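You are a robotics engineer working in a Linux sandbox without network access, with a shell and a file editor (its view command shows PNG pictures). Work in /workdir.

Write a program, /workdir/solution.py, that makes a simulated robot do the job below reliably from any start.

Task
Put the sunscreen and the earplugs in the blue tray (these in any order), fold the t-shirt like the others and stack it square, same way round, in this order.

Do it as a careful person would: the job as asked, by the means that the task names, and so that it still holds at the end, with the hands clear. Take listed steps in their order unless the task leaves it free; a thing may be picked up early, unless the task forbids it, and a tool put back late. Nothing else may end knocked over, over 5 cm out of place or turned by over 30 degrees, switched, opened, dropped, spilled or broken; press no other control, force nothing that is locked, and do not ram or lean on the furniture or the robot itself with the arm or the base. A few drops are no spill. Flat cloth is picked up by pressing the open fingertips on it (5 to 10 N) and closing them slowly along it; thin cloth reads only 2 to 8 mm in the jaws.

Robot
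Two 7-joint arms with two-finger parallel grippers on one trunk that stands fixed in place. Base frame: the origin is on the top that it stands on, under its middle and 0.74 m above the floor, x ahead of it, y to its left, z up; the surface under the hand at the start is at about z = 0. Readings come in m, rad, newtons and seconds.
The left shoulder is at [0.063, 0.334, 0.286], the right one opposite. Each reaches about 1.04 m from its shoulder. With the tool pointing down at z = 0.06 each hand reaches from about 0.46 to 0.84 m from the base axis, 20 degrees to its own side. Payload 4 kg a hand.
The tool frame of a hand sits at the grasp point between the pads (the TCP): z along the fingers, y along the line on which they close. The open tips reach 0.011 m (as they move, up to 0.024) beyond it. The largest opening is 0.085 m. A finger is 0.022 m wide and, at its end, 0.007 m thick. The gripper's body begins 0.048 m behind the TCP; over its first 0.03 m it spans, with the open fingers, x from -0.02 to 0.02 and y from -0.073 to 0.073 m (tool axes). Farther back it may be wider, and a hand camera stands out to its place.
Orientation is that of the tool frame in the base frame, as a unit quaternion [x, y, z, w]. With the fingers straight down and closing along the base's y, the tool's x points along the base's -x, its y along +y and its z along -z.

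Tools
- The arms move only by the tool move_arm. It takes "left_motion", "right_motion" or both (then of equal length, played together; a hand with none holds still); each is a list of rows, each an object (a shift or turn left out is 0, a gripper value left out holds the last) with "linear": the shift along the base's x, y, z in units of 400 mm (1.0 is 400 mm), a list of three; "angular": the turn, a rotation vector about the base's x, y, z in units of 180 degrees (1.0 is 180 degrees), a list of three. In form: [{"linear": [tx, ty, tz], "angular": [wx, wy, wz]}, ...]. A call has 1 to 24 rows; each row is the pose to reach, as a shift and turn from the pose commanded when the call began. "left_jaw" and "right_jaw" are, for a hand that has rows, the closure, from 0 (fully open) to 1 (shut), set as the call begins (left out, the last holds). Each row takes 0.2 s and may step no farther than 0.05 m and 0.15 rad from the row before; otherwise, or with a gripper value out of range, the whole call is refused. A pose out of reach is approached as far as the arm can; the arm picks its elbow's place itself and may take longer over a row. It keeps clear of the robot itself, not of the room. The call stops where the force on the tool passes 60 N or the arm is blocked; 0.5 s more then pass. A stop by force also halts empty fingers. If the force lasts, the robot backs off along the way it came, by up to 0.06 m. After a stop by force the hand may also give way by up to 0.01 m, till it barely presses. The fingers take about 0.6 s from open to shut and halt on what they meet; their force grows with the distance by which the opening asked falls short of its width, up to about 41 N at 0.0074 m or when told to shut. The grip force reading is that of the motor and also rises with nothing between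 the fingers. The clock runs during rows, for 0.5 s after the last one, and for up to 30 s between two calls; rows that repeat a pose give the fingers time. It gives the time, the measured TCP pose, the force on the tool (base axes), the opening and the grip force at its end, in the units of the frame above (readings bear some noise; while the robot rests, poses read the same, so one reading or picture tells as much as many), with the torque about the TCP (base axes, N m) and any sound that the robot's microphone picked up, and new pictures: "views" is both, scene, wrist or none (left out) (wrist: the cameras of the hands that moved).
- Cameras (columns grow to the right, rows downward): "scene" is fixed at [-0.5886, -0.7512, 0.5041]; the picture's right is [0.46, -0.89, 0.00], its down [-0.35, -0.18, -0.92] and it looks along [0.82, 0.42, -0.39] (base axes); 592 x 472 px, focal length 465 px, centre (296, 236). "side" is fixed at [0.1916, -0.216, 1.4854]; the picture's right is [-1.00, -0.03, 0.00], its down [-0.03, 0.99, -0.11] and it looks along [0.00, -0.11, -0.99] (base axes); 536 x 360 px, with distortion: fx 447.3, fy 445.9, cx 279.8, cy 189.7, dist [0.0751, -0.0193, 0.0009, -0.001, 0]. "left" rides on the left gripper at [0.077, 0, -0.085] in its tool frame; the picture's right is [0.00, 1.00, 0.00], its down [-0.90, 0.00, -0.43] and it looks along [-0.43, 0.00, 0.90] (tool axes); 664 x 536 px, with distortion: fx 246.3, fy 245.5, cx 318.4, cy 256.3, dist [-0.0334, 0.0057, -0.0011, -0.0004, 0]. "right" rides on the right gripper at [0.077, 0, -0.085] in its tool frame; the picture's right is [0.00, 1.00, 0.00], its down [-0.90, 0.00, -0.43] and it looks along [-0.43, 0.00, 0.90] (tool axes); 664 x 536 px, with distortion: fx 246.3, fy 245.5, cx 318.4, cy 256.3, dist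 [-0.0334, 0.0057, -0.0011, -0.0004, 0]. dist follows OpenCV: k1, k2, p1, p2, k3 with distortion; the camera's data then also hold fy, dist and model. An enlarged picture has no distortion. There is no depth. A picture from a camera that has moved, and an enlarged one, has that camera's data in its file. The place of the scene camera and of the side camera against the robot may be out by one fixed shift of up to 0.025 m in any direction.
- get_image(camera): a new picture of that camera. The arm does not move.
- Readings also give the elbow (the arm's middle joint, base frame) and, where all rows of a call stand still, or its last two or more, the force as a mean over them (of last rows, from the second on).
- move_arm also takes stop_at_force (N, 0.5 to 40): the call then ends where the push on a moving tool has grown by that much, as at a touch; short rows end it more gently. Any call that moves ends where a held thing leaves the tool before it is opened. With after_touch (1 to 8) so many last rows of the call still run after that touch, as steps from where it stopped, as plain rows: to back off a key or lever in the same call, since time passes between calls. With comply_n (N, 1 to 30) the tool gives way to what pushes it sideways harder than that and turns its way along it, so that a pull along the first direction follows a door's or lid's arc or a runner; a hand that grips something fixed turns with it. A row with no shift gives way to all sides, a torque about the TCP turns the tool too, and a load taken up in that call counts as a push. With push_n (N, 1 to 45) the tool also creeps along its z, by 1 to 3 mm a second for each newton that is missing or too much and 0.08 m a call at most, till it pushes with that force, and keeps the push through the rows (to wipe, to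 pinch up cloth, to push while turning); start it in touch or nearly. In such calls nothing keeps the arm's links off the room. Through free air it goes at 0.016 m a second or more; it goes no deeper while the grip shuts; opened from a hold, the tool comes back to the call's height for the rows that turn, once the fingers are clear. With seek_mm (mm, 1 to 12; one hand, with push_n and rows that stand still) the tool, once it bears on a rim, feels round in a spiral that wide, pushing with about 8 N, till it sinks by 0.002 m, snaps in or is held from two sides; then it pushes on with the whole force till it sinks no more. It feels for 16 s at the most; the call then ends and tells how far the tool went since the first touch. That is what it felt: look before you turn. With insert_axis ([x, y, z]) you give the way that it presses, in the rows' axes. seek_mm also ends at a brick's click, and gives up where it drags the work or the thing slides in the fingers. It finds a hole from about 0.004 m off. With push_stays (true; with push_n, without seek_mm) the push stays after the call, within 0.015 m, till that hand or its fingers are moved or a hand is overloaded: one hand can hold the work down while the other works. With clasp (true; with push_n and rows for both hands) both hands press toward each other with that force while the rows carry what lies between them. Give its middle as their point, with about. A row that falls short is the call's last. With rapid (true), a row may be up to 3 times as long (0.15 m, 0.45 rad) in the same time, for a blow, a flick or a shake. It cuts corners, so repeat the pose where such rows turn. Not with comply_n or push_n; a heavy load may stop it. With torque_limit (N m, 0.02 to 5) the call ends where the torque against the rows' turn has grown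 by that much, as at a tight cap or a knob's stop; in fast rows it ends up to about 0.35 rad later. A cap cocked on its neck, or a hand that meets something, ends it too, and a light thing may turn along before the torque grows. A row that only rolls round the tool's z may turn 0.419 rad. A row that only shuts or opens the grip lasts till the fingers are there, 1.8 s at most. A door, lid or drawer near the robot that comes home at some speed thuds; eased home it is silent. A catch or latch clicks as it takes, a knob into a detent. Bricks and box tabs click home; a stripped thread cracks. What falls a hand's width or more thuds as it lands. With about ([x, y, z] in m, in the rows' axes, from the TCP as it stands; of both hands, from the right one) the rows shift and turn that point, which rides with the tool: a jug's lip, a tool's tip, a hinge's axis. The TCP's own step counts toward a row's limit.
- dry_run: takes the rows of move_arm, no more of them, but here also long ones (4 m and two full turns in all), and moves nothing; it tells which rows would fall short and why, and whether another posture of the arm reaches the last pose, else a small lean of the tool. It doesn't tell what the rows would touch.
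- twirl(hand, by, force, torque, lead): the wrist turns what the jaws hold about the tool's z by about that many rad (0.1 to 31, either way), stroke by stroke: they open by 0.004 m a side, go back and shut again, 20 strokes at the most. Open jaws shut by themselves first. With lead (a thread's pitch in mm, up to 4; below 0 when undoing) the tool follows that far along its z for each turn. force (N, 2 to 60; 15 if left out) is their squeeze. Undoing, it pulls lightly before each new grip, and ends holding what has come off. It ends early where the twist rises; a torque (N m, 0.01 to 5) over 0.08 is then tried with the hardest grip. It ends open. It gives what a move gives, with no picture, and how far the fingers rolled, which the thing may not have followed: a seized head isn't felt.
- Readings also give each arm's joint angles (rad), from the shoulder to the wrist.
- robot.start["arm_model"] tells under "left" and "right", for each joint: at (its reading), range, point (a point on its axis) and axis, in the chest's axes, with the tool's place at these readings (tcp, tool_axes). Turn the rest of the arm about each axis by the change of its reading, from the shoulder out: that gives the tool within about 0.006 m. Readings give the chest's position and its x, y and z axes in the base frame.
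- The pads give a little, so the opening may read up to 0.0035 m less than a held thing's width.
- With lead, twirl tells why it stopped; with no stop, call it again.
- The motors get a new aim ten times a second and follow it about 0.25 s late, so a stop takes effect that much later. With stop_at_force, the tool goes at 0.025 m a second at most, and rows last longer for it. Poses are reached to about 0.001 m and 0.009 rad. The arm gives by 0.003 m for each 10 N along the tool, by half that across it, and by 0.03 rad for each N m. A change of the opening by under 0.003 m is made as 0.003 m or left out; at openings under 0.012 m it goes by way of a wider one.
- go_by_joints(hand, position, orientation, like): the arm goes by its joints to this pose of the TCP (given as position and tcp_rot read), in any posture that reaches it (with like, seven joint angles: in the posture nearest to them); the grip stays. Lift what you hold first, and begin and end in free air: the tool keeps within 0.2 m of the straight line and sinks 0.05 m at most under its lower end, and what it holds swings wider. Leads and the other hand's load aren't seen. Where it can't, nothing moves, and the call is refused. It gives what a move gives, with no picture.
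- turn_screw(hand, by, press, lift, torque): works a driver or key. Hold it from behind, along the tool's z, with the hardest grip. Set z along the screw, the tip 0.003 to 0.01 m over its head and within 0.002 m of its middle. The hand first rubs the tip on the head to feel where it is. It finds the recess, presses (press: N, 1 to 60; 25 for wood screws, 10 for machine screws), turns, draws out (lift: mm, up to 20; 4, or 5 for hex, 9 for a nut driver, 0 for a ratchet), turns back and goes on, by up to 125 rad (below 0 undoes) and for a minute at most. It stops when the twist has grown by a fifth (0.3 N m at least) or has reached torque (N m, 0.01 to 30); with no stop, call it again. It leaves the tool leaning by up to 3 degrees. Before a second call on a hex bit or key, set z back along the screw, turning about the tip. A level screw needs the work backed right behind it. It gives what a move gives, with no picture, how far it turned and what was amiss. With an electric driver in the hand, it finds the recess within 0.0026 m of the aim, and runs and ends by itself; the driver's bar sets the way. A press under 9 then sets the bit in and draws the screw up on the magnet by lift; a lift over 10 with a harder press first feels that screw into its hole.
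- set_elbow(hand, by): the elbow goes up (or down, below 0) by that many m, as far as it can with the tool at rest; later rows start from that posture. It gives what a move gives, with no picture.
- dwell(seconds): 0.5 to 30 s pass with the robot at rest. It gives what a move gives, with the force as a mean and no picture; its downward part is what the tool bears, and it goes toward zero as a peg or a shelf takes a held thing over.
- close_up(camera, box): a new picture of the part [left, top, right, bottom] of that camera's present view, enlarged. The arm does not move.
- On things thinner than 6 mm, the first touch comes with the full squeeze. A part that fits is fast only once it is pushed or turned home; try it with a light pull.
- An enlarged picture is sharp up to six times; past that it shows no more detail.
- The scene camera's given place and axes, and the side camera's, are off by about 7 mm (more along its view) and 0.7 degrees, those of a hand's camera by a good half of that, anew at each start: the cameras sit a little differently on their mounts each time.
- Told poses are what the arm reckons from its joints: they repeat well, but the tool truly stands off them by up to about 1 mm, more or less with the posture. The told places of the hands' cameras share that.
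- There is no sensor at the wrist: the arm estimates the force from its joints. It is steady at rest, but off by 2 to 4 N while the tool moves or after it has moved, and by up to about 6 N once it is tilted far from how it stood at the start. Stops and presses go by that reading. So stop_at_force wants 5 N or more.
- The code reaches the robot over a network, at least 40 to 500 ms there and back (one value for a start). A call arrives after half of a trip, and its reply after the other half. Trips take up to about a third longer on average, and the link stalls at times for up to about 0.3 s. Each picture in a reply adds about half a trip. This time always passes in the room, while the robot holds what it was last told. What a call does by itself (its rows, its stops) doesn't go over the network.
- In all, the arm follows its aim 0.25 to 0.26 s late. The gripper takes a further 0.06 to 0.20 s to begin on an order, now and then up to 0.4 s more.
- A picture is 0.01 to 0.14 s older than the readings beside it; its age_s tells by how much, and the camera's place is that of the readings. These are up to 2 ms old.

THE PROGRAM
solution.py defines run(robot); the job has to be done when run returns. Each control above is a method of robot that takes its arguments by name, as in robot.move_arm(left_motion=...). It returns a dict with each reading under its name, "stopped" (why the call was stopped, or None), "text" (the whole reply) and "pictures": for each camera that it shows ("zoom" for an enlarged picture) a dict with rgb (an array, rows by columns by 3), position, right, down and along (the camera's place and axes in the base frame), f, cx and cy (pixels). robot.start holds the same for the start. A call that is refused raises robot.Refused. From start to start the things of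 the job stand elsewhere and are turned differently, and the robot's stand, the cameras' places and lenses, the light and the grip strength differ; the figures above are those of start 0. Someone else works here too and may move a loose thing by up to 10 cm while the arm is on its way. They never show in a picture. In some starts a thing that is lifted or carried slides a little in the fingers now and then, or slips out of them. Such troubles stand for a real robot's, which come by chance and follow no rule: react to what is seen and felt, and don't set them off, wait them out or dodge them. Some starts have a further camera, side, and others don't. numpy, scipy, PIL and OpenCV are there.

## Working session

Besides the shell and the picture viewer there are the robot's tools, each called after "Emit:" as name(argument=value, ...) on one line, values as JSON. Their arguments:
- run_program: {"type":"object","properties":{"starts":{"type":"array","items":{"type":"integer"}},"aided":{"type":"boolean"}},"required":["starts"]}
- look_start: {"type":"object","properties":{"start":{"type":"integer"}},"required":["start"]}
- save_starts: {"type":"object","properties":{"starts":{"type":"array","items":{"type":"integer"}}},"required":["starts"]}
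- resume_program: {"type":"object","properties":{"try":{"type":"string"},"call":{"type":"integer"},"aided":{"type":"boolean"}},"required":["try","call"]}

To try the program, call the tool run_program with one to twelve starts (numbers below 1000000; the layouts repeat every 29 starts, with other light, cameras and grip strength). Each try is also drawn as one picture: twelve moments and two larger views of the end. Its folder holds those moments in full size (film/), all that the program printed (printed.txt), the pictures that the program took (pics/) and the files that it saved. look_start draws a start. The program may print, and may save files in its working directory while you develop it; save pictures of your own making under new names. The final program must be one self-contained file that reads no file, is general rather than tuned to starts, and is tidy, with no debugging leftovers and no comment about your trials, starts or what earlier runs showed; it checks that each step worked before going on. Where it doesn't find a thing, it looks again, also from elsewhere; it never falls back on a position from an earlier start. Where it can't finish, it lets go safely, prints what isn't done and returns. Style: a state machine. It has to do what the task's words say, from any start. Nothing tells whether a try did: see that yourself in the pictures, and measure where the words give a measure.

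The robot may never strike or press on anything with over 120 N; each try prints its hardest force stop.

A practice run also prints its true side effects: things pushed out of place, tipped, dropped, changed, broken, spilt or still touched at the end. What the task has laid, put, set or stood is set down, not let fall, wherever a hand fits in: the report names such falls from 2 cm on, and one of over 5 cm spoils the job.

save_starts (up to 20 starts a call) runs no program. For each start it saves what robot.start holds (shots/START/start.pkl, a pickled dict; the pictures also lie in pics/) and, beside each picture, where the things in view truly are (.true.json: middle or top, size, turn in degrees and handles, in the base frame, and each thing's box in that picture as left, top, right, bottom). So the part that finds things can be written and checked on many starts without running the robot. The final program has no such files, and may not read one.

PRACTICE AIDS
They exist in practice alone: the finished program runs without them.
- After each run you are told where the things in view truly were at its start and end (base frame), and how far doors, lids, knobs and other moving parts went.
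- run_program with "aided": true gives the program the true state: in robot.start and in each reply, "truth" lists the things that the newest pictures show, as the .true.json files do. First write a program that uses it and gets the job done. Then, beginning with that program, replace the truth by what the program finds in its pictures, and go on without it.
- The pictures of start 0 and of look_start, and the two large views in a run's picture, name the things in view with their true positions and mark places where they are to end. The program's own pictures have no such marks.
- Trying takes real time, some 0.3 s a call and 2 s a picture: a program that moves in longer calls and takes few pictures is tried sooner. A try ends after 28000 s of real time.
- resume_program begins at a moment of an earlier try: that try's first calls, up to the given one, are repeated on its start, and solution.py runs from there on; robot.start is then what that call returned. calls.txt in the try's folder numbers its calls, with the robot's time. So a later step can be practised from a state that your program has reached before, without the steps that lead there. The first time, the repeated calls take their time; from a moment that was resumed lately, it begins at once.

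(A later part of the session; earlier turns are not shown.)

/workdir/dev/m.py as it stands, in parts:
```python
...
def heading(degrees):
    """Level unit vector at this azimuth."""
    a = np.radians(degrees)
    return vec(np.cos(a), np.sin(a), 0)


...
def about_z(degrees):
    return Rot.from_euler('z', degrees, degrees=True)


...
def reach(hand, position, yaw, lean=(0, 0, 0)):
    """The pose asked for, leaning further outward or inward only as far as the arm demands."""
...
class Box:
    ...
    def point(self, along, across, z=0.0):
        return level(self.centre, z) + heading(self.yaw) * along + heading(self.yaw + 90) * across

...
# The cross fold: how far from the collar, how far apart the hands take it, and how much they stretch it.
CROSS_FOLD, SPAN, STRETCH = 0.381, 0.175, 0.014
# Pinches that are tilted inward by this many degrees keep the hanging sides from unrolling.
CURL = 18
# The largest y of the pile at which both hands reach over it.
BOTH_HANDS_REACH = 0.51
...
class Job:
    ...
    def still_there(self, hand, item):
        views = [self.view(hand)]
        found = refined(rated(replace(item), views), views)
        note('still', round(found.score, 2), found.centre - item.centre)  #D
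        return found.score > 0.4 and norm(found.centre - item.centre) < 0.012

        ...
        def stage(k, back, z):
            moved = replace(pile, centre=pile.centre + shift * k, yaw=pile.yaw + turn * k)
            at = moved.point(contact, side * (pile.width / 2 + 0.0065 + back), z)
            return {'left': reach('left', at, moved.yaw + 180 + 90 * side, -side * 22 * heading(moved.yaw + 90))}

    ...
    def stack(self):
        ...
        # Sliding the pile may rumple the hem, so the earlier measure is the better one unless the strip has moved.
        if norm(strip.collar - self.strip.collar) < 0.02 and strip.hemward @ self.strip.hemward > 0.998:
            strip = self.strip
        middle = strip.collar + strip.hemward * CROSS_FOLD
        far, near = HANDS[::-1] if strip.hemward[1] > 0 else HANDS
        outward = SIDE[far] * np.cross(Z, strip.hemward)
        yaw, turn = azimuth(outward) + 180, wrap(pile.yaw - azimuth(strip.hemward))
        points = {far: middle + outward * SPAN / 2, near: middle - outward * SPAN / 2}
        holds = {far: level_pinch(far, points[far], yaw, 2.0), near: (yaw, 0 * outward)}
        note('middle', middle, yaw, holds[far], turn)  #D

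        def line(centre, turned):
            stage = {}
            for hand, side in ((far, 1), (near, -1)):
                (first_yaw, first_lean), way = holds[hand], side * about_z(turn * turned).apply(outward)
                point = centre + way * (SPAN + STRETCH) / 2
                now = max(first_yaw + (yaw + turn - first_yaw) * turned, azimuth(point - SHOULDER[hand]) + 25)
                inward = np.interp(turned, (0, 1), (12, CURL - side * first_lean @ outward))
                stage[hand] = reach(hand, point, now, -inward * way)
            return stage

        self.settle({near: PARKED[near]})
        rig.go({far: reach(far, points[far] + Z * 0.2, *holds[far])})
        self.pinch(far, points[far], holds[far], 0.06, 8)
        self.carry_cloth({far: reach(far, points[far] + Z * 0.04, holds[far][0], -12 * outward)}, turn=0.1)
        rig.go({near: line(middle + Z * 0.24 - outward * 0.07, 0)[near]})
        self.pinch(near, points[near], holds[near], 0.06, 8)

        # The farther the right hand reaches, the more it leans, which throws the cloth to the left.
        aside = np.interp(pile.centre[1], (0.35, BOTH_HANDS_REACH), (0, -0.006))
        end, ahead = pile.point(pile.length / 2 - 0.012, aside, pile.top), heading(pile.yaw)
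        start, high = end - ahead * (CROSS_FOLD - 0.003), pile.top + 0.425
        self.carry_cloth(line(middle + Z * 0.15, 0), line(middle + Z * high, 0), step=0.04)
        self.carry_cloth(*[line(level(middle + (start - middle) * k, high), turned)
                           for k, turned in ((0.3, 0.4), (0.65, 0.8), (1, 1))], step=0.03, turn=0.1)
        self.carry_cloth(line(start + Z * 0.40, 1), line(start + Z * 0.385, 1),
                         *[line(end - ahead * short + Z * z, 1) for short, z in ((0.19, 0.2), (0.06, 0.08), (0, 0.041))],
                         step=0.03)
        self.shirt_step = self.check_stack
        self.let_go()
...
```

```bash
cd /workdir/dev && cat src/b_see.py src/c_plan.py
```

```text
# ---------------------------------------------------------------- the things

@dataclass
class Kind:
    """A round thing: parts are (colour, from, to, radius at from, radius at to) along its axis."""
    name: str
    radius: float
    length: float
    parts: tuple


SUNSCREEN = Kind('sunscreen', 0.021, 0.112, (('white', 0, 0.016, 0.02, 0.02), ('label', 0.016, 0.066, 0.02, 0.02),
                                             ('white', 0.066, 0.088, 0.02, 0.018), ('cap', 0.092, 0.112, 0.0125, 0.0125)))
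EARPLUGS = Kind('earplugs', 0.0255, 0.046, (('yellow', 0, 0.046, 0.021, 0.025),))


@dataclass
class Item:
    kind: Kind
    centre: np.ndarray
    axis: np.ndarray
    score: float = 0.0

    def stands(self):
        return self.axis[2] > 0.5

    def height(self):
        """Of its centre over what it rests on."""
        return self.kind.length / 2 if self.stands() else self.kind.radius

    def capsule(self):
        half = self.axis * (self.kind.length - self.kind.radius) / 2
        return self.centre - half, self.centre + half, self.kind.radius + 0.003

    def grip_point(self):
        return self.centre + Z * max(self.height() - 0.038, 0.009)


@dataclass
class Box:
    """A level box on the table; yaw is the azimuth of its length."""
    centre: np.ndarray
    yaw: float
    length: float
    width: float
    top: float

    def point(self, along, across, z=0.0):
        return level(self.centre, z) + heading(self.yaw) * along + heading(self.yaw + 90) * across

    def local(self, points):
        return (points[..., :2] - self.centre[:2]) @ np.c_[heading(self.yaw)[:2], heading(self.yaw + 90)[:2]]

    def room(self, points):
        """How far inside the outline the points lie."""
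        return (vec(self.length, self.width) / 2 - np.abs(self.local(points))).min(-1)

    def rim(self):
        corners = [self.point(a * self.length / 2, b * self.width / 2, self.top - 0.003)
                   for a, b in ((1, 1), (1, -1), (-1, -1), (-1, 1))]
        return [(a, b, 0.005) for a, b in zip(corners, corners[1:] + corners[:1])]


# ---------------------------------------------------------------- seeing

CELL = 0.002
GRID = np.stack(np.meshgrid(np.arange(-0.12, 0.78, CELL), np.arange(-1.05, 1.1, CELL), [0.0], indexing='ij'), -1)[:, :, 0]


def closed(mask, size):
    return cv2.morphologyEx(mask.astype(np.uint8), cv2.MORPH_CLOSE, np.ones((size, size), np.uint8)) > 0


class View:
    """A picture from a hand's camera, taken with the fingers open; mount corrects the camera's told pose."""

    def __init__(self, hand, picture, mount):
        self.hand, self.rgb = hand, np.ascontiguousarray(picture['rgb'])
        self.told = vec(*picture['position']), np.array([picture[k] for k in ('right', 'down', 'along')], float)
        self.focal = vec(picture['f'], picture.get('fy') or picture['f'])
        self.middle = vec(picture['cx'], picture['cy'])
        self.dist = np.zeros(5) if picture.get('dist') is None else vec(*picture['dist'])
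        self.place(mount)
        rows, columns = np.indices(self.rgb.shape[:2])
        grasp_point = self.project(self.told[0] + vec(0, 0.0327, 0.11) @ self.told[1])
        x, y = np.abs(columns - grasp_point[0]) / self.focal[0], (rows - grasp_point[1]) / self.focal[1]
        self.free = (y < 0.72 * np.maximum(x - 0.46, 0) - 0.13) | ((x < 0.33) & (y < 0.38))
        hue, saturation, value = cv2.split(cv2.cvtColor(self.rgb.astype(np.float32) / 255, cv2.COLOR_RGB2HSV))
        warm = (hue < 70) & (value > 0.18)
        blue = (hue > 200) & (hue < 240) & (saturation > 0.33) & (value > 0.24)
        _, spots, stats, _ = cv2.connectedComponentsWithStats(blue.astype(np.uint8))
        self.masks = {'orange': ((hue < 33) | (hue > 350)) & (saturation > 0.46) & (value > 0.13),
                      'yellow': closed(warm & ((hue > 37) & (saturation > 0.6) | (hue > 48) & (saturation > 0.4)), 5),
                      'label': closed(warm & ((hue > 33) & (saturation > 0.52) | (hue > 44) & (saturation > 0.28)), 7),
                      'white': (saturation < 0.33) & (value > 0.22),
                      'blue': blue,
                      'cap': blue & (stats[spots, cv2.CC_STAT_AREA] < 2000)}

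    def place(self, mount):
        position, axes = self.told
        self.position, self.axes = position + mount[:3] @ axes, Rot.from_rotvec(mount[3:]).as_matrix() @ axes

    def project(self, points):
        local = (points - self.position) @ self.axes.T
        x, y = np.moveaxis(local[..., :2] / np.maximum(local[..., 2:], 1e-3), -1, 0)
        k1, k2, p1, p2, k3 = self.dist
        r2 = x * x + y * y
        gain = 1 + r2 * (k1 + r2 * (k2 + r2 * k3))
        bent = np.stack([x * gain + 2 * p1 * x * y + p2 * (r2 + 2 * x * x),
                         y * gain + p1 * (r2 + 2 * y * y) + 2 * p2 * x * y], -1)
        return np.where((r2 < 4)[..., None], bent * self.focal + self.middle, -1000).astype(np.float32)

    def on_plane(self, pixels, z):
        """Where the rays through the pixels meet the level z."""
        ideal = (np.asarray(pixels, float).reshape(-1, 1, 2) - self.middle) / self.focal
        rays = np.c_[cv2.undistortPoints(ideal, np.eye(3), self.dist)[:, 0], np.ones(len(ideal))] @ self.axes
        return self.position + rays * ((z - self.position[2]) / np.minimum(rays[:, 2:], -1e-3))

    def sample(self, image, points):
        return cv2.remap(image.astype(np.float32), self.project(points), None, cv2.INTER_LINEAR)

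    def steepness(self, points):
        """The sine of the angle at which the camera sees the points; 0 where it doesn't."""
        rays = self.position - points
        return rays[..., 2] / np.linalg.norm(rays, axis=-1) * (self.sample(self.free, points) > 0.99)


def top_map(views, colour, z):
    """Where the level z shows this colour, each cell taken from the view that sees it most steeply."""
    points = GRID + Z * z
    steepness = np.array([view.steepness(points) for view in views])
    shown = np.array([view.sample(view.masks[colour], points) > 0.5 for view in views])
    return np.take_along_axis(shown, steepness.argmax(0)[None], 0)[0] & (steepness.max(0) > 0.45)


def patches(mask, least_area):
    """The connected patches of a top map, largest first, as arrays of points."""
    _, labels, stats, _ = cv2.connectedComponentsWithStats(mask.astype(np.uint8), connectivity=4)
    areas = stats[1:, cv2.CC_STAT_AREA] * CELL ** 2
    return [GRID[labels == i + 1] for i in np.argsort(-areas) if areas[i] >= least_area]


def table_marks(view):
    """The fine pattern of the bare table from above, and where it can be used."""
    grey = view.sample(cv2.cvtColor(view.rgb, cv2.COLOR_RGB2GRAY), GRID)
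    bare = (view.sample(view.masks['white'], GRID) > 0.9) & (view.steepness(GRID) > 0.65)
    pattern = cv2.GaussianBlur(grey, None, 1.0) - cv2.GaussianBlur(grey, None, 3.5)
    return pattern, cv2.erode(bare.astype(np.uint8), np.ones((23, 23), np.uint8))


def match_marks(first, second, half=9, search=9):
    """Pairs of grid places at which two views show the same mark."""
    usable = first[1] & second[1]
    usable[:half + search + 1] = usable[-half - search - 1:] = 0
    usable[:, :half + search + 1] = usable[:, -half - search - 1:] = 0
    corners = cv2.goodFeaturesToTrack(first[0], 40, 0.01, 12, mask=usable, blockSize=7)
    pairs = []
    for column, row in [] if corners is None else corners[:, 0].astype(int):
        patch, window = (image[row - r:row + r + 1, column - r:column + r + 1]
                         for image, r in ((first[0], half), (second[0], half + search)))
        fit = cv2.matchTemplate(window, patch, cv2.TM_CCOEFF_NORMED)
        i, j = np.unravel_index(fit.argmax(), fit.shape)
        if fit[i, j] > 0.75 and 0 < min(i, j) and max(i, j) < 2 * search:
            peak = [(a - c) / (2 * (a - 2 * b + c) - 1e-9) for a, b, c in (fit[i - 1:i + 2, j], fit[i, j - 1:j + 2])]
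            pairs.append((GRID[row, column], GRID[row, column] + CELL * vec(i - search + peak[0], j - search + peak[1], 0)))
    return np.array(pairs).reshape(-1, 2, 3)


def calibrate(views):
    """How each camera sits on its mount, from the marks on the table that several views show."""
    marks, ties = [table_marks(view) for view in views], []
    for (i, a), (j, b) in itertools.combinations(enumerate(views), 2):
        pairs = match_marks(marks[i], marks[j])
        if len(pairs):
            ties.append((a, a.project(pairs[:, 0]), b, b.project(pairs[:, 1])))
    spread = np.tile([0.004] * 3 + [0.007] * 3, 2)

    def misfit(guess):
        for view in views:
            view.place((guess * spread).reshape(2, 6)[HANDS.index(view.hand)])
        gaps = [(a.on_plane(u, 0) - b.on_plane(v, 0))[:, :2].ravel() / 0.001 for a, u, b, v in ties]
        return np.concatenate(gaps + [guess])

    guess = np.zeros(12)
    for scale in (4.0, 1.5):
        guess = least_squares(misfit, guess, loss='cauchy', f_scale=scale, diff_step=1e-3).x
    rest = misfit(guess)  #D
    note('calibrate', len(rest) // 2, np.round(np.percentile(np.abs(rest), [50, 80]), 2), np.round(guess, 1))  #D
    misfit(guess)
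    return dict(zip(HANDS, (guess * spread).reshape(2, 6)))


def silhouettes(view, item):
    """The picture's window round the item and, in it, where each of its colours should show; None if out of view."""
    first = unit(np.cross(item.axis, X if item.stands() else Z))
    angles = np.arange(12)[:, None] * np.pi / 6
    ring = np.cos(angles) * first + np.sin(angles) * np.cross(item.axis, first)
    foot = item.centre - item.axis * item.kind.length / 2
    parts = sorted(item.kind.parts, key=lambda part: -norm(foot + item.axis * (part[1] + part[2]) / 2 - view.position))
    outlines = view.project(np.array([np.r_[foot + item.axis * a + ring * ra, foot + item.axis * b + ring * rb]
                                      for _, a, b, ra, rb in parts]))
    low, high = outlines.min((0, 1)), outlines.max((0, 1))
    if (low < 0).any() or (high > view.rgb.shape[1::-1]).any():
        return None
    margin = 0.25 * (high - low).min() + 2
    low, high = np.maximum(low - margin, 0).astype(int), (high + margin).astype(int)
    window = np.s_[low[1]:high[1], low[0]:high[0]]
    drawn, colours = np.zeros(view.free[window].shape, np.uint8), sorted({part[0] for part in parts})
    for part, outline in zip(parts, outlines):
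        hull = np.round((cv2.convexHull(outline) - low) * 8).astype(np.int32)
        cv2.fillConvexPoly(drawn, hull, colours.index(part[0]) + 1, shift=3)
    return window, {colour: (drawn == k + 1) & view.free[window] for k, colour in enumerate(colours)}


def rated(item, views):
    """The item, scored from 0 to 1 by how well each of its colours suits the views."""
    counts = {part[0]: vec(8, 30) for part in item.kind.parts}
    for view in views:
        window, shapes = silhouettes(view, item) or (None, {})
        for colour, shape in shapes.items():
            stray = view.masks[colour][window] & view.free[window] & (colour != 'white')
            agreed = shape & view.masks['blue' if colour == 'cap' else colour][window]
            counts[colour] += agreed.sum(), (shape | stray).sum()
    item.score = float(np.prod([a / b for a, b in counts.values()]) ** (1 / len(counts)))
    return item


def guesses(kind, view):
    """The item laid over each spot of its colours in the picture, standing and lying."""
    for colour, a, b, _, _ in kind.parts:
        if colour == 'white':
            continue
        _, _, stats, centres = cv2.connectedComponentsWithStats((view.masks[colour] & view.free).astype(np.uint8))
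        for pixel in centres[1:][stats[1:, cv2.CC_STAT_AREA] > 30]:
            for axis in [Z] + [heading(turn) for turn in range(0, 360, 20 if kind.length > 0.08 else 60)]:
                item = Item(kind, np.zeros(3), axis)
                offset = axis * (a + b - kind.length) / 2
                item.centre = view.on_plane(pixel, item.height() + offset[2])[0] - offset
                if GRID[0, 0, 0] < item.centre[0] < GRID[-1, 0, 0] and abs(item.centre[1]) < GRID[0, -1, 1]:
                    yield item


def refined(item, views):
    for step in (0.004, 0.002, 0.001):
        moves = [(s * step * d, 0) for s in (1, -1) for d in (X, Y, Z)[:2 + (len(views) > 1)]]
        moves += [] if item.stands() else [(0, 1500 * step), (0, -1500 * step)]
        for _ in range(8):
            near = [Item(item.kind, item.centre + shift, about_z(turn).apply(item.axis)) for shift, turn in moves]
            better = max((rated(each, views) for each in near if -0.001 < each.centre[2] - each.height() < 0.04),
                         key=lambda each: each.score)
            if better.score <= item.score + 0.002:
                break
            item = better
    return item


def find_item(kind, views, beside=None):
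    """The pose of the item that suits the views best, away from the one beside; None if none suits."""
    found = [rated(item, views) for view in views for item in guesses(kind, view)
             if beside is None or clearance(np.r_[item.centre, 0][None], [beside.capsule()]) > 0.012]
    found.sort(key=lambda item: -item.score)
    best = [refined(item, views) for stands in (True, False) for item in [i for i in found if i.stands() == stands][:2]]
    note('item', kind.name, [(np.round(i.centre, 3).tolist(), i.stands() or round(azimuth(i.axis)), round(i.score, 2)) for i in best])  #D
    return max((item for item in best if item.score > 0.6), key=lambda item: item.score + 0.04 * item.stands(), default=None)


def box_round(points, top, toward):
    """The least rectangle round the points; its length runs about along toward."""
    centre, size, angle = cv2.minAreaRect(points[:, :2].astype(np.float32))
    quarter = max(range(4), key=lambda k: heading(angle + 90 * k) @ toward)
    return Box(level(centre), wrap(angle + 90 * quarter), size[quarter % 2] + CELL, size[1 - quarter % 2] + CELL, top)


def find_tray(views):
    """What is blue both at the table's level and at the rim's."""
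    for points in patches(closed(top_map(views, 'blue', 0.0) & top_map(views, 'blue', 0.038), 9), 0.018):
        tray = box_round(points, 0.04, X)
        if tray.width > tray.length:
            tray = box_round(points, 0.04, Y)
        if 0.19 < tray.length < 0.26 and 0.14 < tray.width < 0.21:
            return tray
    return None


def corners_of(points, tolerance):
    """The sides of the points' convex outline, as pairs of corners."""
    hull = cv2.approxPolyDP(cv2.convexHull(points[:, :2].astype(np.float32)), tolerance, True)[:, 0]
    return [(level(a), level(b)) for a, b in zip(hull, np.roll(hull, 1, axis=0))]


def find_collar(points, toward):
    """Midway between the collar's tips, at the end of the cloth that lies toward this side; None if they don't show."""
    found = []
    for a, b in corners_of(points, 0.0025):
        along, middle = unit(b - a), (a + b) / 2
        if 0.11 < norm(b - a) < 0.19 and abs(along @ toward) < 0.3 and middle @ toward > (points @ toward).max() - 0.03:
            offsets = points - middle
            if np.linalg.norm(offsets[np.abs(offsets @ along) < 0.03], axis=1).min() > 0.005:
                found.append(middle)
    return min(found, key=lambda middle: abs(np.cross(toward, middle - points.mean(0))[2]), default=None)


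def cloth_level(views, points):
    """The height at which the views agree on the pattern of the cloth at these points."""
    def discord(z):
        raised = points[None] + Z * z
        seen = np.array([view.steepness(raised)[0] > 0.6 for view in views])
        shown = np.array([view.sample(view.masks['orange'], raised)[0] for view in views])
        mean = (shown * seen).sum(0) / np.maximum(seen.sum(0), 1)
        return ((shown - mean) ** 2 * seen).sum() / max(np.maximum(seen.sum(0) - 1, 0).sum(), 1)
    return min(np.arange(0.006, 0.12, 0.002), key=discord)


def find_pile(views):
    """The folded shirts: a box whose length runs from the collar to the fold."""
    for points in patches(top_map(views, 'orange', 0.03), 0.04):
        rough = box_round(points, 0.03, X)
        if 0.3 < rough.length < 0.45 and 0.22 < rough.width < 0.35:
            top = cloth_level(views, GRID[::3, ::3][rough.room(GRID[::3, ::3]) > 0.012])
            return folded_at(views, rough, top)
    return None


def folded_at(views, rough, top):
    """The outline of the folded cloth that lies about at rough, at this height."""
    near = [p for p in patches(top_map(views, 'orange', top), 0.0002) if rough.room(p.mean(0)) > -0.01]
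    return box_round(np.concatenate(near), top, heading(rough.yaw)) if near else None


def pattern_on(view, box, margin):
    """Where the box's top and a margin round it show orange; the rows follow its length."""
    counts = [round((size / 2 + margin) / CELL) for size in (box.length, box.width)]
    along, across = (np.arange(-n, n + 1) * CELL for n in counts)
    return view.sample(view.masks['orange'], box.point(along[:, None, None], across[None, :, None], box.top))


def track(view, pattern, expected):
    """The box near the one expected whose top shows the pattern; None if there is none."""
    fits = []
    for yaw in expected.yaw + np.arange(-25, 25.1, 0.5):
        guess = replace(expected, yaw=yaw)
        misfit = cv2.matchTemplate(pattern_on(view, guess, 0.12), pattern, cv2.TM_SQDIFF) / pattern.size
        shift = vec(*np.unravel_index(misfit.argmin(), misfit.shape)) - (vec(*misfit.shape) - 1) / 2
        fits.append((misfit.min(), replace(guess, centre=guess.point(*shift * CELL))))
    misfit, box = min(fits, key=lambda fit: fit[0])
    note('track', round(float(misfit), 3), np.round(box.centre, 3), round(box.yaw, 1))  #D
    return box if misfit < 0.25 else None


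def loose_cloth(views, pile):
    """The orange points of the largest piece of cloth beside the pile."""
    orange = top_map(views, 'orange', 0.002) & (pile.room(GRID) < -0.025)
    _, pieces = cv2.connectedComponents(closed(orange, 45).astype(np.uint8))
    largest = np.bincount(pieces[orange], minlength=1).argmax()
    return np.concatenate(patches(orange & (pieces == largest), 0.0015) + [np.empty((0, 3))])


@dataclass
class Shirt:
    """A spread shirt: its right hem corner, the middle of its collar's tips, its own axes and all its points."""
    corner: np.ndarray
    collar: np.ndarray
    across: np.ndarray
    hemward: np.ndarray
    points: np.ndarray

    def inside_edge(self, station, outward, inset):
        """The point at inset from the cloth's edge that lies outward of the station."""
        offsets = self.points - station
        return station + outward * ((offsets[np.abs(offsets @ self.across) < 0.008] @ outward).max() - inset)


def find_shirt(views, pile):
    """The shirt as it lies with its hem away from the robot; None if it doesn't show so."""
    points = loose_cloth(views, pile)
    if len(points) * CELL ** 2 < 0.1:
        return None
    ends = max(corners_of(points, 0.025), key=lambda e: abs(e[0][1] - e[1][1]) + 2 * min(e[0][0], e[1][0]))
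    right, left = sorted(ends, key=lambda p: p[1])
    across = unit(left - right)
    hemward = np.cross(across, Z)
    corner = points[np.argmax(points @ (hemward - across) - 9 * ((points - right) @ hemward < -0.03))]
    collar = find_collar(points, -hemward)
    if collar is None or not 0.38 < norm(left - right) < 0.58:
        return None
    return Shirt(corner, collar, across, hemward, points)


@dataclass
class Strip:
    """The shirt with its sides folded under: where its middle line meets the collar's tips, its way and size."""
    collar: np.ndarray
    hemward: np.ndarray
    length: float
    width: float


def find_strip(views, pile, hemward):
    """The strip as it lies with its hem about this way; None if the cloth is no strip."""
    points = loose_cloth(views, pile)
    if len(points) * CELL ** 2 < 0.06:
        return None
    box = box_round(points, 0.0, hemward)
    along, across = box.local(points).T
    slices = [(s, across[np.abs(along - s) < 0.005]) for s in np.arange(-0.5, 0.5, 0.01)]
    slices = np.array([(s, (cut.min() + cut.max()) / 2, np.ptp(cut)) for s, cut in slices if len(cut) > 100])
    if len(slices) < 25 or box.width > 0.38:
        return None
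    width = np.percentile(slices[:, 2], 75)
    stations, middles, _ = slices[slices[:, 2] > 0.88 * width].T
    weights = [1 / np.sqrt((np.abs(stations - s) < 0.1).sum()) for s in stations]
    slope, offset = np.polyfit(stations, middles, 1, w=weights) if np.ptp(stations) > 0.3 else (0.0, 0.0)
    tips = find_collar(points, -heading(box.yaw))
    note('strip', box, 'edges', round(slope, 3), round(offset, 3), 'tips', None if tips is None else box.local(tips))  #D
    note('slices', [(round(a * 100), round(b * 1000), round(c * 1000)) for a, b, c in slices[slices[:, 2] > 0.88 * width].tolist()])  #D
    start = -box.length / 2 if tips is None else box.local(tips)[0]
    return Strip(box.point(start, offset + slope * start), heading(box.yaw + np.degrees(slope)), box.length / 2 - start, width)


# ---------------------------------------------------------------- planning a grasp and a place

HOVER = 0.21


def approach(point, rot):
    """The poses that lead to a grip or a release: hovering, just short of it, and there."""
    short = point - 0.085 * rot.apply(Z)
    return [(level(short, max(short[2], HOVER)), rot), (short, rot), (point, rot)]


def hand_room(poses, obstacles, opening):
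    balls = np.concatenate([hand_balls(p, rot, opening) for p, rot in poses])
    return min(clearance(balls, obstacles), (balls[:, 2] - balls[:, 3]).min() + 0.012)


def clear_posture(hand, poses, obstacles):
    """Joint angles for the first pose, in a posture that suits all the poses; None if there is none."""
    for flip, swivel in itertools.product((False, True), (0, 20, -20, 40, -40, 60, -60)):
        postures = [posture(hand, p, rot, swivel, flip) for p, rot in poses]
        if any(p is None for p in postures):
            return None
        joints = np.array([p[0] for p in postures])
        if ((np.abs(joints) < JOINT_LIMITS - (0.2, 0.2, 0.2, 0.03, 0.25, 0.12, 0.25)).all()
                and np.ptp(joints[:, 4], axis=0) < 1.5
                and clearance(np.concatenate([p[1] for p in postures]), obstacles) > 0.02):
            return joints[0]
    return None


def grasps(hand, item, obstacles):
    """Ways for this hand to take the item with level jaws, best first: (cost, poses, joints)."""
    towards = range(0, 360, 15) if item.stands() else (azimuth(item.axis), azimuth(-item.axis))
    found = []
    for lean, toward, turn in itertools.product((0, 15, 30, 42, 54), towards, (180, 0)):
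        if lean == 0 and turn == 0:
            continue
        poses = approach(item.grip_point(), down(toward + turn, lean * heading(toward)))
        room = hand_room(poses, obstacles, FULL_OPENING)
        joints = clear_posture(hand, poses, obstacles) if room > 0.008 else None
        if joints is not None:
            strain = 4 * abs(joints[2]) + 4 * abs(joints[4]) + 3 * abs(joints[6])
            found.append((0.5 * lean + strain + 1200 * max(0.035 - room, 0), poses, joints))
    return sorted(found, key=lambda way: way[0])


def places(hand, item, grip, tray, wish, obstacles):
    """Ways to set the item down in the tray as it lay, best first: (cost, turn, poses, joints)."""
    point, rot = grip
    height = point[2] - item.centre[2] + item.height() + 0.004
    swing = azimuth(tray.centre - SHOULDER[hand]) - azimuth(point - WRIST * rot.apply(Z) - SHOULDER[hand])
    found = []
    for along, across, turn in itertools.product((-0.055, -0.03, 0.03, 0.055), (-0.025, 0, 0.025), range(-165, 166, 15)):
        spot = tray.point(along, across, height)
        a, b, radius = item.capsule()
        ends = about_z(turn).apply([a - point, (a + b) / 2 - point, b - point]) + spot
        if (min(tray.room(end) for end in ends) < radius + 0.014
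                or clearance(np.c_[ends, [radius] * 3], obstacles) < 0.015):
            continue
        poses = [(level(spot, HOVER), about_z(turn) * rot)] + approach(spot, about_z(turn) * rot)[1:]
        room = hand_room(poses, obstacles + tray.rim(), 2 * item.kind.radius + 0.018)
        joints = clear_posture(hand, poses, obstacles) if room > 0.006 else None
        if joints is not None:
            strain = 0.1 * abs(turn - wrap(swing)) + 4 * abs(joints[4]) + 3 * abs(joints[6])
            found.append((300 * norm(level(spot - wish)) + strain + 1500 * max(0.022 - room, 0), turn, poses, joints))
    return sorted(found, key=lambda way: way[0])


def carries(hand, item, grip, place, turn, obstacles, tray, cloth):
    """Low paths from the grip to just above the place, the item staying as it lay; those beside the cloth first."""
    (start, rot), end, base = grip, place[0], level(SHOULDER[hand])
    a, b, radius = item.capsule()
    first, last = level(start) - base, level(end) - base
    found = []
    for lift, bulge in itertools.product((0.035, 0.06, 0.09, 0.14), (-0.16, -0.12, -0.08, -0.04, 0.0, 0.08, 0.16)):
        poses, over_cloth = [], 0
        for k in np.linspace(0, 1, 13):
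            distance = norm(first) + (norm(last) - norm(first)) * k + bulge * np.sin(np.pi * k)
            point = base + distance * heading(azimuth(first) + wrap(azimuth(last) - azimuth(first)) * k)
            by_cloth = (np.linalg.norm(cloth - point, axis=1) < 0.06).any()
            over_cloth += by_cloth
            height = max(lift, 0.06) if by_cloth or tray.room(point) > -0.1 else lift
            poses.append((level(point, start[2] + height), about_z(turn * k) * rot))
        load = np.concatenate([np.c_[(r * rot.inv()).apply([a - start, b - start]) + p, [radius] * 2] for p, r in poses])
        if (clearance(load, obstacles) > 0.008 and hand_room(poses, obstacles, 2 * item.kind.radius) > 0.008
                and all(posture(hand, *pose) for pose in poses)):
            found.append((0.5 * over_cloth + 30 * lift + 5 * abs(bulge), poses))
    return [[{hand: pose} for pose in poses] for _, poses in sorted(found, key=lambda way: way[0])]


def level_pinch(hand, point, yaw, turning_cost):
    """The yaw and lean, as near to this yaw and to upright as the reach allows, that keep both fingertips level."""
    point = level(point, 0.025)
    ways = itertools.product(range(-60, 61, 4), range(-32, 33, 2))
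    for turn, lean in sorted(ways, key=lambda way: turning_cost * abs(way[0]) + abs(way[1])):
        hold = yaw + turn, lean * heading(yaw + turn)
        pose = pivoted(point, down(*hold))
        if posture(hand, *pose) and clearance(hand_balls(*pose), COLUMNS) > 0.06:
            return hold
    raise Hopeless('the cloth lies out of reach')
```

```bash
cd /workdir/dev && cat mock.py tm.py tl.py var.py build.py st.py; cat tz.py
```

```text
import sys; sys.path.insert(0,'/workdir/dev')
import m, cam; from m import *
m.note=m.trace=lambda *a: None; m.print=lambda *a: None
class R:
    class Refused(Exception): pass
    start={h+k:v for h in HANDS for k,v in (('_position',[0.45,0.4*SIDE[h],0.42]),('_tcp_rot',[1,0,0,0]),('_opening',0.085),('_contact_force',[0,0,0]))}
class MR(Rig):
    def __init__(s): s.robot=R; s.aim={h:reach(h,vec(0.45,0.4*SIDE[h],0.42),180) for h in HANDS}; s.o=dict.fromkeys(HANDS,0.085); s.worst={}; s.reply={'stopped':None,'text':''}; s.n=0; s.phase=''; s.q={}
    def pose(s,h): return s.aim[h]
    def opening(s,h): return max(s.o[h],0.005)
    def push(s,h): return 0
    def w(s,k,v):
        k=(s.phase,k)
        if k not in s.worst or v<s.worst[k][0]: s.worst[k]=(v,s.n)
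    def check(s,jump=False):
        B={}
        for h in HANDS:
            p=posture(h,*s.aim[h])
            if p is None: s.w('reach '+h[0],-1); return
            for j in (1,3,4,5,6): s.w(f'{h[0]}q{j+1}',np.degrees(JOINT_LIMITS[j]-abs(p[0][j])))
            if not jump and h in s.q and np.abs(p[0]-s.q[h])[4:].max()>2: s.w('wrap '+h[0],-1)
            s.q[h]=p[0]; B[h]=np.r_[p[1],hand_balls(*s.aim[h],s.opening(h))]
            s.w('trunk',1000*clearance(B[h],TRUNK+[COLUMNS[i] for i in ((1,3) if h=='left' else (0,2))]))
        s.w('arms',1000*clearance(B['left'],[(b[:3],b[:3],b[3]) for b in B['right']]))
    def play(s,rows,opening=None,**o):
        s.o.update(opening or {}); s.n+=1
        for r in rows: s.aim.update(r); s.check()
        return True
    def swing(s,h,pose,joints=None): s.aim[h]=pose; s.q.pop(h,None); return True
def run1(i):
    T=cam.truth(i); j=Job.__new__(Job); j.rig=MR(); j.tries=Counter(); j.holding=set(); j.mounts=None
    sh=T['orange t-shirt']; c=np.array(sh['own_corners']); c[:,2]=0; ac=unit(c[1]-c[0]); hw=np.cross(ac,Z)
    ty=round(sh['centre'][1]-0.46,2); ty=min((-0.33,-0.43,-0.68,-0.73,-0.78),key=lambda y:abs(y-ty)); ty=T.get('blue tray',{}).get('centre',[0,ty])[1]
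    j.tray=Box(vec(0.44,ty,0),0,0.22,0.17,0.04); P=T.get('folded orange t-shirt')
    j.pile=Box(level(P['centre']),P['yaw']-90,0.356,0.286,0.034) if P else Box(vec(0.41,ty+1.04,0),(-11,11)[i%2],0.356,0.286,0.034)
    class Sh(Shirt):
        def inside_edge(s,st,out,ins): return st-out*ins if out@hw>0 else st+hw*(0.02+ins)
    j.spread_shirt=lambda: Sh(c[0],level(sh['neck'])-hw*0.017,ac,hw,None)
    j.view=lambda h: None; m.keep=lambda *a: None
    j.rig.phase='Z'; j.fold_sides()
    def ms(settle):
        mid=j.strip.collar+j.strip.hemward*0.35; j.look(settle,left=mid+Y*0.2,right=mid-Y*0.2); return j.strip
    j.measure_strip=ms; ms(False); j.rig.phase='P'
    j.pile_home=j.pile; j.locate_pile=lambda: j.look(left=j.pile.centre) and j.pile; j.fetch_pile()
    j.rig.phase='S'; j.stack(); j.rig.phase='P'; j.settle({'right': reach('right', vec(0.45, -0.35, LOOK), 180)}); j.return_pile()
    return ty,j
if __name__=='__main__':
    m.__dict__.update(eval(sys.argv[1]) if len(sys.argv)>1 else {})
    for i in (map(int,sys.argv[2:]) if len(sys.argv)>2 else range(29)):
        notes=[]; m.note=lambda *a: notes.append(a)
        try: ty,j=run1(i)
        except Trouble as e: print(i,e); continue
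        H=[n[0] for n in notes if isinstance(n[0],dict)][0]; F=[n[3] for n in notes if n[0]=='middle'][0]
        print(i,ty,' '.join(f'{h[0]:.0f}/{norm(h[1]):.0f}' for h in (*H.values(),F)),'|',' '.join(f'{k[0]}:{k[1]}={v[0]:.0f}@{v[1]}' for k,v in j.rig.worst.items() if v[0]<(30 if k[1] in('arms','trunk') else 9)))
import sys; sys.path.insert(0,'/workdir/dev')
import mock, m; from m import *
from builtins import print
m.__dict__.update(eval(sys.argv[1]))
for i in map(int,sys.argv[2:]):
    log=[]; op=mock.MR.play
    def play(s,rows,opening=None,**o):
        if s.phase=='S':
            old=s.worst; s.worst={}; r=op(s,rows,opening,**o); w=s.worst.get(('S','arms'),(999,))[0]; s.worst=old
            log.append('%d%s'%(w,'*' if 'push_n' in o else '')) if w<80 else None; return r
        return op(s,rows,opening,**o)
    mock.MR.play=play; ty,j=mock.run1(i); mock.MR.play=op
    print(i,ty,' '.join(log))
import sys; sys.path.insert(0,'/workdir/dev')
import mock, m; from m import *
from builtins import print
m.__dict__.update(eval(sys.argv[1]))
for i in map(int,sys.argv[2:]):
    log=[]; op=mock.MR.play
    def play(s,rows,opening=None,**o):
        if s.phase=='S': log.append(rows)
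        return op(s,rows,opening,**o)
    mock.MR.play=play; ty,j=mock.run1(i); mock.MR.play=op
    rows=[r for c in log for r in c if len(r)==2]
    k=[n for n,r in enumerate(rows) if r['left'][0][2]>0.44 and abs(r['left'][0][0]-r['right'][0][0])<0.05 and r['left'][0][0]<0.25]
    seq=rows[k[-1]:]; e=min(range(len(seq)),key=lambda n:seq[n]['left'][0][2])
    f=lambda r:' '.join('%3.0f/%3.0f'%(np.degrees(np.arcsin(-SIDE[h]*r[h][1].apply(Z)[1])),np.degrees(np.arcsin(r[h][1].apply(Z)[0]))) for h in HANDS)
    print(i,ty,np.round(j.pile.centre[:2],2),' | '.join(f(seq[n]) for n in (0,e//3,2*e//3,e)))
def choose(job,G):
    return 0
import sys,re
# usage: build.py dev|final out parts...
mode,out=sys.argv[1:3]; t=''.join(open(f'/workdir/dev/src/{p}.py').read() for p in sys.argv[3:])
if mode=='final': t=''.join(l for l in t.splitlines(True) if not l.rstrip().endswith('#D'))
else: t=t.replace('import itertools\n',"import itertools\nimport sys; sys.path.insert(0,'/workdir/dev')\nfrom dbg import *\n",1)
open(out,'w').write(t)
import sys,glob,pickle,re; sys.path.insert(0,'/workdir/dev')
import m; from m import *; from mont import mont
# usage: st.py run cols res [starts]   : stacks in the pile's frame, pile outline (green), +2.5 cm (red)
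run,cols,res=sys.argv[1],int(sys.argv[2]),float(sys.argv[3]); ims=[]
fs=sorted(glob.glob(f'/workdir/runs/{run}_start*/stack'+__import__('os').environ.get('K','1')+'.pkl'))
for f in fs:
    s=re.findall(r'start(\d+)',f)[0]
    if len(sys.argv)>4 and s not in sys.argv[4:]: continue
    D=pickle.load(open(f,'rb')); v=View('left',D['pic'],D['mount']); p=Box(*D['pile'])
    a=np.arange(0.235,-0.235,-res); b=np.arange(0.19,-0.19,-res)
    P=p.point(a[:,None,None],b[None,:,None],0.047)
    im=cv2.remap(v.rgb[:,:,::-1].copy(),v.project(P),None,cv2.INTER_LINEAR)
    px=lambda al,ac:(int((0.19-ac)/res),int((0.235-al)/res))
    for sa in (1,-1):
        for sb in (1,-1):
            c=px(sa*p.length/2,sb*p.width/2)
            cv2.line(im,c,px(sa*(p.length/2-0.03),sb*p.width/2),(0,255,0),1); cv2.line(im,c,px(sa*p.length/2,sb*(p.width/2-0.03)),(0,255,0),1)
    t=open(f.rsplit('/',1)[0]+'/printed.txt').read(); sp=re.findall(r"'tag': '([^']*)'",t) or re.findall(r"'span': ([\d.]+)",t)
    cv2.putText(im,f's{s} {f[-5]} {sp[0] if sp else ""}',(4,14),0,0.5,(0,255,0),1); ims.append(im)
cv2.imwrite('/workdir/dev/o.png',mont(ims,cols))
import pickle,glob,re,sys,numpy as np,os
# per stack: lateral place and height of the two shoulder corners and fold corners, neck
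for run in sys.argv[1:]:
  rows=[]
  for f in sorted(glob.glob(f'/workdir/runs/{run}_*/stack'+os.environ.get('K','1')+'.pkl')):
    D=pickle.load(open(f,'rb')); T=D['truth']
    if not T: continue
    T=T.get('things',T) if isinstance(T,dict) else T
    s=[t for t in T if t['name']=='orange t-shirt'][0]; P=[t for t in T if t['name'].startswith('folded') and t['centre'][2]>0.02]
    c,y=(np.array(P[0]['centre']),P[0]['yaw']-90) if P else (D['pile'][0]-[0.004,0,0],D['pile'][1])
    a=np.radians(y); R=np.array([[np.cos(a),-np.sin(a)],[np.sin(a),np.cos(a)]])
    L=lambda p:np.round(np.c_[(np.atleast_2d(p)[:,:2]-c[:2])@R,np.atleast_2d(p)[:,2]]*1000).astype(int)
    C=L(np.array(s['corners'])); q=lambda sx,sy:C[np.argmax(C[:,0]*sx+C[:,1]*sy)]
    t=open(f.rsplit('/',1)[0]+'/printed.txt').read(); sp=re.findall(r"'tag': '([^']*)'",t)
    ty='B' if D['all']['blue tray']['centre'][1]<-0.55 else 'A'
    pin=re.findall(r'pinch (\w)\w+ [\d.]+ ([\d.]+)',t)[-2:]; n=L(np.array(s['neck']))[0]
    l,r,fl,fr=q(-1,1),q(-1,-1),q(1,1),q(1,-1)
    rows.append(f"{ty} {sp[0] if sp else '':14s} s{f.split('/')[-2][9:]:4s} shL {l[1]:4d} z{l[2]:3d} shR {r[1]:4d} z{r[2]:3d} | fold {fl[1]:4d} {fr[1]:4d} x {fl[0]} {fr[0]} | neck {n[0]:4d} {n[1]:4d} | top {s['top_z']*1000:.0f} open {s['lies_open']:.2f} "+' '.join(a+b for a,b in pin))
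  print(run); print('\n'.join(sorted(rows)))
```

```bash
cd /workdir/dev && cp -r src src_020 && python - <<'E'
import re
p='src/d_job.py'; t=open(p).read()
t=t.replace("CROSS_FOLD, SPAN, STRETCH = 0.381, 0.175, 0.014","CROSS_FOLD, SPAN, STRETCH = 0.381, 0.162, 0.014")
t=t.replace("""# Pinches that are tilted inward by this many degrees keep the hanging sides from unrolling.
CURL = 18
""","""# Pinches that are tilted inward by this many degrees keep the hanging sides from unrolling.
CURL = {'left': 16, 'right': 28}
""")
t=t.replace("near: (yaw, 0 * outward)}","near: (yaw, 10 * outward)}")
t=t.replace("""                (first_yaw, first_lean), way = holds[hand], side * about_z(turn * turned).apply(outward)
""","""                first_yaw, way = holds[hand][0], side * about_z(turn * turned).apply(outward)
""")
t=t.replace("""                inward = np.interp(turned, (0, 1), (12, CURL - side * first_lean @ outward))
                stage[hand] = reach(hand, point, now, -inward * way)
""","""                stage[hand] = reach(hand, point, now, -np.interp(turned, (0, 1), (12, CURL[hand])) * way)
""")
t=t.replace("""        # The farther the right hand reaches, the more it leans, which throws the cloth to the left.
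        aside = np.interp(pile.centre[1], (0.35, BOTH_HANDS_REACH), (0, -0.006))
        end, ahead = pile.point(pile.length / 2 - 0.012, aside, pile.top), heading(pile.yaw)
""","""        end, ahead = pile.point(pile.length / 2 - 0.012, 0, pile.top), heading(pile.yaw)
""")
t=t.replace("found.score > 0.4 and","found.score > 0.3 and")
open(p,'w').write(t)
E
python build.py dev m.py a_base b_see c_plan d_job && python mock.py "{}" && python tm.py "{}" 0 1 2 7 25 26 && python tl.py "{}" 0 1 2 3 7 25
```

```text
0 -0.73 182/0 212/20 180/10 | S:lq6=1@33 S:rq4=6@28
1 -0.33 185/0 195/0 180/0 | S:lq6=7@35 S:arms=19@36 S:reach r=-1@35
2 -0.43 183/8 193/0 180/0 | S:lq6=7@35 S:arms=19@36 S:reach r=-1@35
3 -0.33 185/0 195/0 180/0 | S:lq6=7@35 S:arms=19@36 S:reach r=-1@35
4 -0.33 182/0 192/0 180/0 | S:lq6=7@35 S:arms=19@36 S:reach r=-1@35
5 -0.33 187/0 197/0 180/0 | S:lq6=7@35 S:arms=19@36 S:reach r=-1@35
6 -0.43 183/10 193/0 180/0 | S:lq6=7@35 S:arms=19@36 S:reach r=-1@35
7 -0.68 185/0 195/20 180/4 | S:lq6=6@33 S:rq4=8@28 S:reach r=-1@36
8 -0.68 185/0 195/20 180/4 | S:lq6=6@33 S:rq4=7@28 S:arms=28@34
9 -0.73 185/0 223/20 180/8 | S:lq6=1@33 S:rq4=6@28
10 -0.33 183/0 193/0 180/0 | S:lq6=7@35 S:arms=19@36 S:reach r=-1@35
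11 -0.73 185/0 191/20 180/6 | S:lq6=7@33 S:rq4=7@28 S:reach r=-1@36
12 -0.33 184/0 194/0 180/0 | S:lq6=7@35 S:arms=19@36 S:reach r=-1@35
13 -0.33 184/0 194/0 180/0 | S:lq6=7@35 S:arms=19@36 S:reach r=-1@35
14 -0.33 182/0 192/0 180/0 | S:lq6=7@35 S:arms=19@36 S:reach r=-1@35
15 -0.33 183/0 193/0 180/0 | S:lq6=7@35 S:arms=19@36 S:reach r=-1@35
16 -0.73 183/0 213/20 180/14 | S:lq6=-0@33 S:rq4=5@28
17 -0.73 182/0 192/20 180/8 | S:lq6=7@33 S:rq4=6@28
18 -0.33 184/0 194/0 180/0 | S:lq6=7@35 S:arms=19@36 S:reach r=-1@35
19 -0.43 185/4 195/0 180/0 | P:lq6=7@18 S:lq6=7@35 S:arms=19@36 S:reach r=-1@35
20 -0.33 187/0 197/0 180/0 | S:lq6=7@35 S:arms=19@36 S:reach r=-1@35
21 -0.33 183/0 193/0 180/0 | S:lq6=7@35 S:arms=19@36 S:reach r=-1@35
22 -0.33 186/0 196/0 180/0 | S:lq6=7@35 S:arms=19@36 S:reach r=-1@35
23 -0.33 183/0 193/0 180/0 | S:lq6=7@35 S:arms=19@36 S:reach r=-1@35
24 -0.33 184/0 194/0 180/0 | S:lq6=7@35 S:arms=19@36 S:reach r=-1@35
25 -0.78 185/0 223/20 180/30 | Z:lq6=7@17 S:lq6=-3@33 S:rq4=3@28 S:rq7=6@28 S:arms=28@28 S:wrap r=-1@28 S:reach l=-1@32
26 -0.68 185/0 195/20 180/4 | S:lq6=6@33 S:rq4=7@28 S:arms=28@34
27 -0.33 186/0 196/0 180/0 | S:lq6=7@35 S:arms=19@36 S:reach r=-1@35
28 -0.33 182/0 192/0 180/0 | S:lq6=7@35 S:arms=19@36 S:reach r=-1@35
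0 -0.73 39 31 31* 31* 37 42 64 58
1 -0.33 53 41 41* 41* 30 24 19
2 -0.43 70 62 48 48* 48* 29 24 19
7 -0.68 45 36 36* 36* 36 39 47 67
25 -0.78 38 28 28* 28* 33 48
26 -0.68 44 35 35* 35* 37 40 33 28
0 -0.73 [0.36 0.31]  16/  1  28/ -1 |  16/  1  28/ -1 |  16/  1  28/ -1 |  16/  1  28/ -1
1 -0.33 [0.41 0.71]  12/  2  36/  1 |  16/  0  30/  0 |  16/  0  31/  1 |  16/  0  41/  8
2 -0.43 [0.41 0.61]  12/  2  36/  1 |  16/  0  30/  0 |  16/  0  31/  1 |  16/  0  41/  8
3 -0.33 [0.41 0.71]  12/  2  36/  1 |  16/  0  30/  0 |  16/  0  31/  1 |  16/  0  41/  8
7 -0.68 [0.38 0.36]  11/  8  28/ -5 |  16/  3  28/ -5 |  16/  3  28/ -5 |  16/  3  28/ -4
25 -0.78 [0.34 0.24]  16/  1  28/ -1 |  16/  1  28/ -1 |  16/  1  28/ -1 |  16/  1  28/ -1
```

```bash
cd /workdir/dev && cat dbg.py; grep -n -i "left the tool\|leaves the tool\|Trouble" /workdir/runs/020_start602/printed.txt /workdir/runs/020_start602/calls.txt | head; python tz.py 020
```

```text
import time, os, numpy as np, pickle
class S: f=None; t0=time.time(); n=0; truth={}; tag=''
def note(*a):
    if S.f is None: S.f=open('log.txt','w')
    print('     ',*[str(x).replace('\n',' / ') if not isinstance(x,np.ndarray) else np.round(x,4).tolist() for x in a],file=S.f,flush=True)
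def saw(r):
    S.n+=1
    t=r.get('truth')
    if isinstance(t,dict): t=t.get('things',t)
    for x in t or []:
        if 'centre' in x:
            k=x['name']
            S.truth[k]=x
def trace(g):
    r=g.reply; saw(r)
    if S.f is None: S.f=open('log.txt','w')
    print(f"[{S.n-1} t={r['t']:.1f} w={time.time()-S.t0:.0f}]",*(f"| {h[0]} {np.round(r[h+'_position'],3).tolist()} F{np.round(r[h+'_contact_force'],1).tolist()} o{r[h+'_opening']*1000:.1f} g{r[h+'_gripper_force']:.0f}" for h in ('left','right')), r['stopped'] or '',*[l for l in r['text'].split('\n') if not l.startswith(('t:','left_','right_','chest','left joints','right joints','pictures','truth'))],flush=True,file=S.f)
def variant(name):
    for i in range(100):
        try: os.close(os.open(f'/workdir/dev/lock_{name}_{i}',os.O_CREAT|os.O_EXCL)); print('variant',i,'wall',time.strftime('%H:%M:%S')); return i
        except FileExistsError: pass
def keep(job,view,top):
    import cv2
    p=job.pile
    if view is None: view=job.view('left')
    c=view.project(np.array([p.point(a*0.24,b*0.2,top) for a in (1,-1) for b in (1,-1)]))
    lo,hi=np.maximum(c.min(0),0),np.minimum(c.max(0),(663,535))
    r=job.rig.robot.close_up(camera='left',box=[int(lo[0]),int(lo[1]),int(hi[0]),int(hi[1])]); saw(r)
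    S.k=getattr(S,'k',0)+1
    pickle.dump(dict(pic=r['pictures']['zoom'],mount=job.mounts['left'],pile=(p.centre,p.yaw,p.length,p.width,p.top),top=top,truth=r.get('truth'),all=S.truth),open(f'stack{S.k}.pkl','wb'))
def variants(job,V):
    if getattr(S,'v',None) is not None: return
    import var; S.v=var.choose(job,V)
def side_view(job,pose,back):
    g=job.rig
    try:
        up=(pose[0]+np.array([0,0,0.15]),pose[1])
        if g.swing('right',up) and g.move({'right':pose},opening={'right':0.0853}):
            r=g.robot.close_up(camera='right',box=[120,130,520,330]); saw(r)
            import cv2; cv2.imwrite(f'side{S.k}.png',r['pictures']['zoom']['rgb'][::-1,::-1,::-1].copy())
            g.move({'right':up})
        g.swing('right',back)
    except Exception as e: note('side view',repr(e))

def hanging(job):
    g=job.rig; out={}
    if not hasattr(g.robot,'get_image'): return
    for h in ('left','right'):
        out[h]=g.picture(h); out[h+'_pose']=(g.pose(h)[0],g.pose(h)[1].as_quat())
    out['scene']=g.picture('scene'); out['mounts']=job.mounts; p=job.pile; out['pile']=(p.centre,p.yaw,p.length,p.width,p.top)
    pickle.dump(out,open('hang.pkl','wb'))
/workdir/runs/020_start602/printed.txt:1:Trouble: a move ended early: stopped in row 4 (right hand): the held thing left the tool; the commanded pose is now the measured one.
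020
A                s581  shL  154 z 46 shR -148 z 47 | fold  123 -134 x 187 173 | neck -168   -4 | top 77 open 0.30 r7.6 l7.6
A                s584  shL  144 z 49 shR -159 z 33 | fold  126 -135 x 183 179 | neck -164  -15 | top 78 open 0.30 r8.4 l7.2
A                s585  shL  134 z 48 shR -145 z 37 | fold  127 -147 x 186 165 | neck -171   -2 | top 81 open 0.30 r8.0 l7.1
A                s593  shL  145 z 44 shR -146 z 32 | fold  122 -134 x 186 172 | neck -168    0 | top 81 open 0.30 r7.6 l6.5
A                s595  shL  165 z 35 shR -143 z 53 | fold  133 -119 x 175 172 | neck -172   -4 | top 79 open 0.30 r7.2 l7.2
A                s601  shL  145 z 35 shR -147 z 45 | fold  125 -132 x 185 168 | neck -171   -9 | top 82 open 0.30 r7.2 l7.6
A                s602  shL  144 z 48 shR -143 z 54 | fold  146 -117 x 180 178 | neck -166   -2 | top 80 open 0.30 r7.9 l6.9
B                s587  shL  165 z 34 shR -151 z 43 | fold  139 -123 x 179 186 | neck -162  -18 | top 78 open 0.31 l6.9 r8.0
B                s588  shL  151 z 44 shR -155 z 35 | fold  131 -121 x 182 188 | neck -166   -4 | top 79 open 0.30 l7.6 r7.2
B                s589  shL  159 z 36 shR -142 z 46 | fold  133 -130 x 176 173 | neck -167   -9 | top 78 open 0.30 l8.0 r7.7
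B                s591  shL  149 z 51 shR -154 z 36 | fold  130 -141 x 188 175 | neck -164  -21 | top 81 open 0.30 l7.2 r7.6
B                s605  shL  146 z 49 shR -172 z 36 | fold  147 -114 x 183 188 | neck -166  -13 | top 79 open 0.31 l6.7 r7.9
```

```bash
cd /workdir/dev && cp -r src src_new && cp src_020/d_job.py src/d_job.py && python build.py dev m.py a_base b_see c_plan d_job && python mock.py "{}" 0 1 2 7 11 16 25 && python tl.py "{}" 0 1 7 25; cp src_new/d_job.py src/d_job.py; rm -r src_new; python build.py dev m.py a_base b_see c_plan d_job; grep -n "out of reach" /workdir/runs/020_*/log.txt | cut -c1-330 | head -30
```

```text
0 -0.73 182/0 212/20 180/12 | S:lq6=6@32 S:arms=22@28
1 -0.33 185/0 195/0 180/0 | S:lq6=7@35 S:arms=17@36 S:reach r=-1@35 S:reach l=-1@39
2 -0.43 183/8 193/0 180/0 | S:lq6=7@35 S:arms=17@36 S:reach r=-1@35 S:reach l=-1@39
7 -0.68 185/0 195/20 180/4 | S:lq6=7@33 S:arms=25@28 S:reach r=-1@36
11 -0.73 185/0 191/20 180/6 | S:lq6=8@33 S:arms=23@28 S:reach r=-1@36
16 -0.73 183/0 213/20 180/16 | S:lq6=7@33 S:arms=21@28
25 -0.78 185/0 223/20 180/32 | Z:lq6=7@17 S:lq6=-2@33 S:rq4=8@31 S:arms=18@28
0 -0.73 [0.36 0.31]   4/  3  18/ -1 |   6/  0  18/ -1 |   6/  0  18/ -1 |   6/  0  18/ -1
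1 -0.33 [0.41 0.71]  12/  3  34/  3 |  18/  0  28/  3 |  18/  0  27/  5 |  18/  0  35/ 11
7 -0.68 [0.38 0.36]  11/  6  18/ -3 |  14/  2  18/ -3 |  14/  2  18/ -3 |  14/  2  22/  1
25 -0.78 [0.34 0.24] -14/ -0  18/ -1 | -14/ -0  18/ -1 | -14/ -0  18/ -1 | -14/ -0  18/ -1
```

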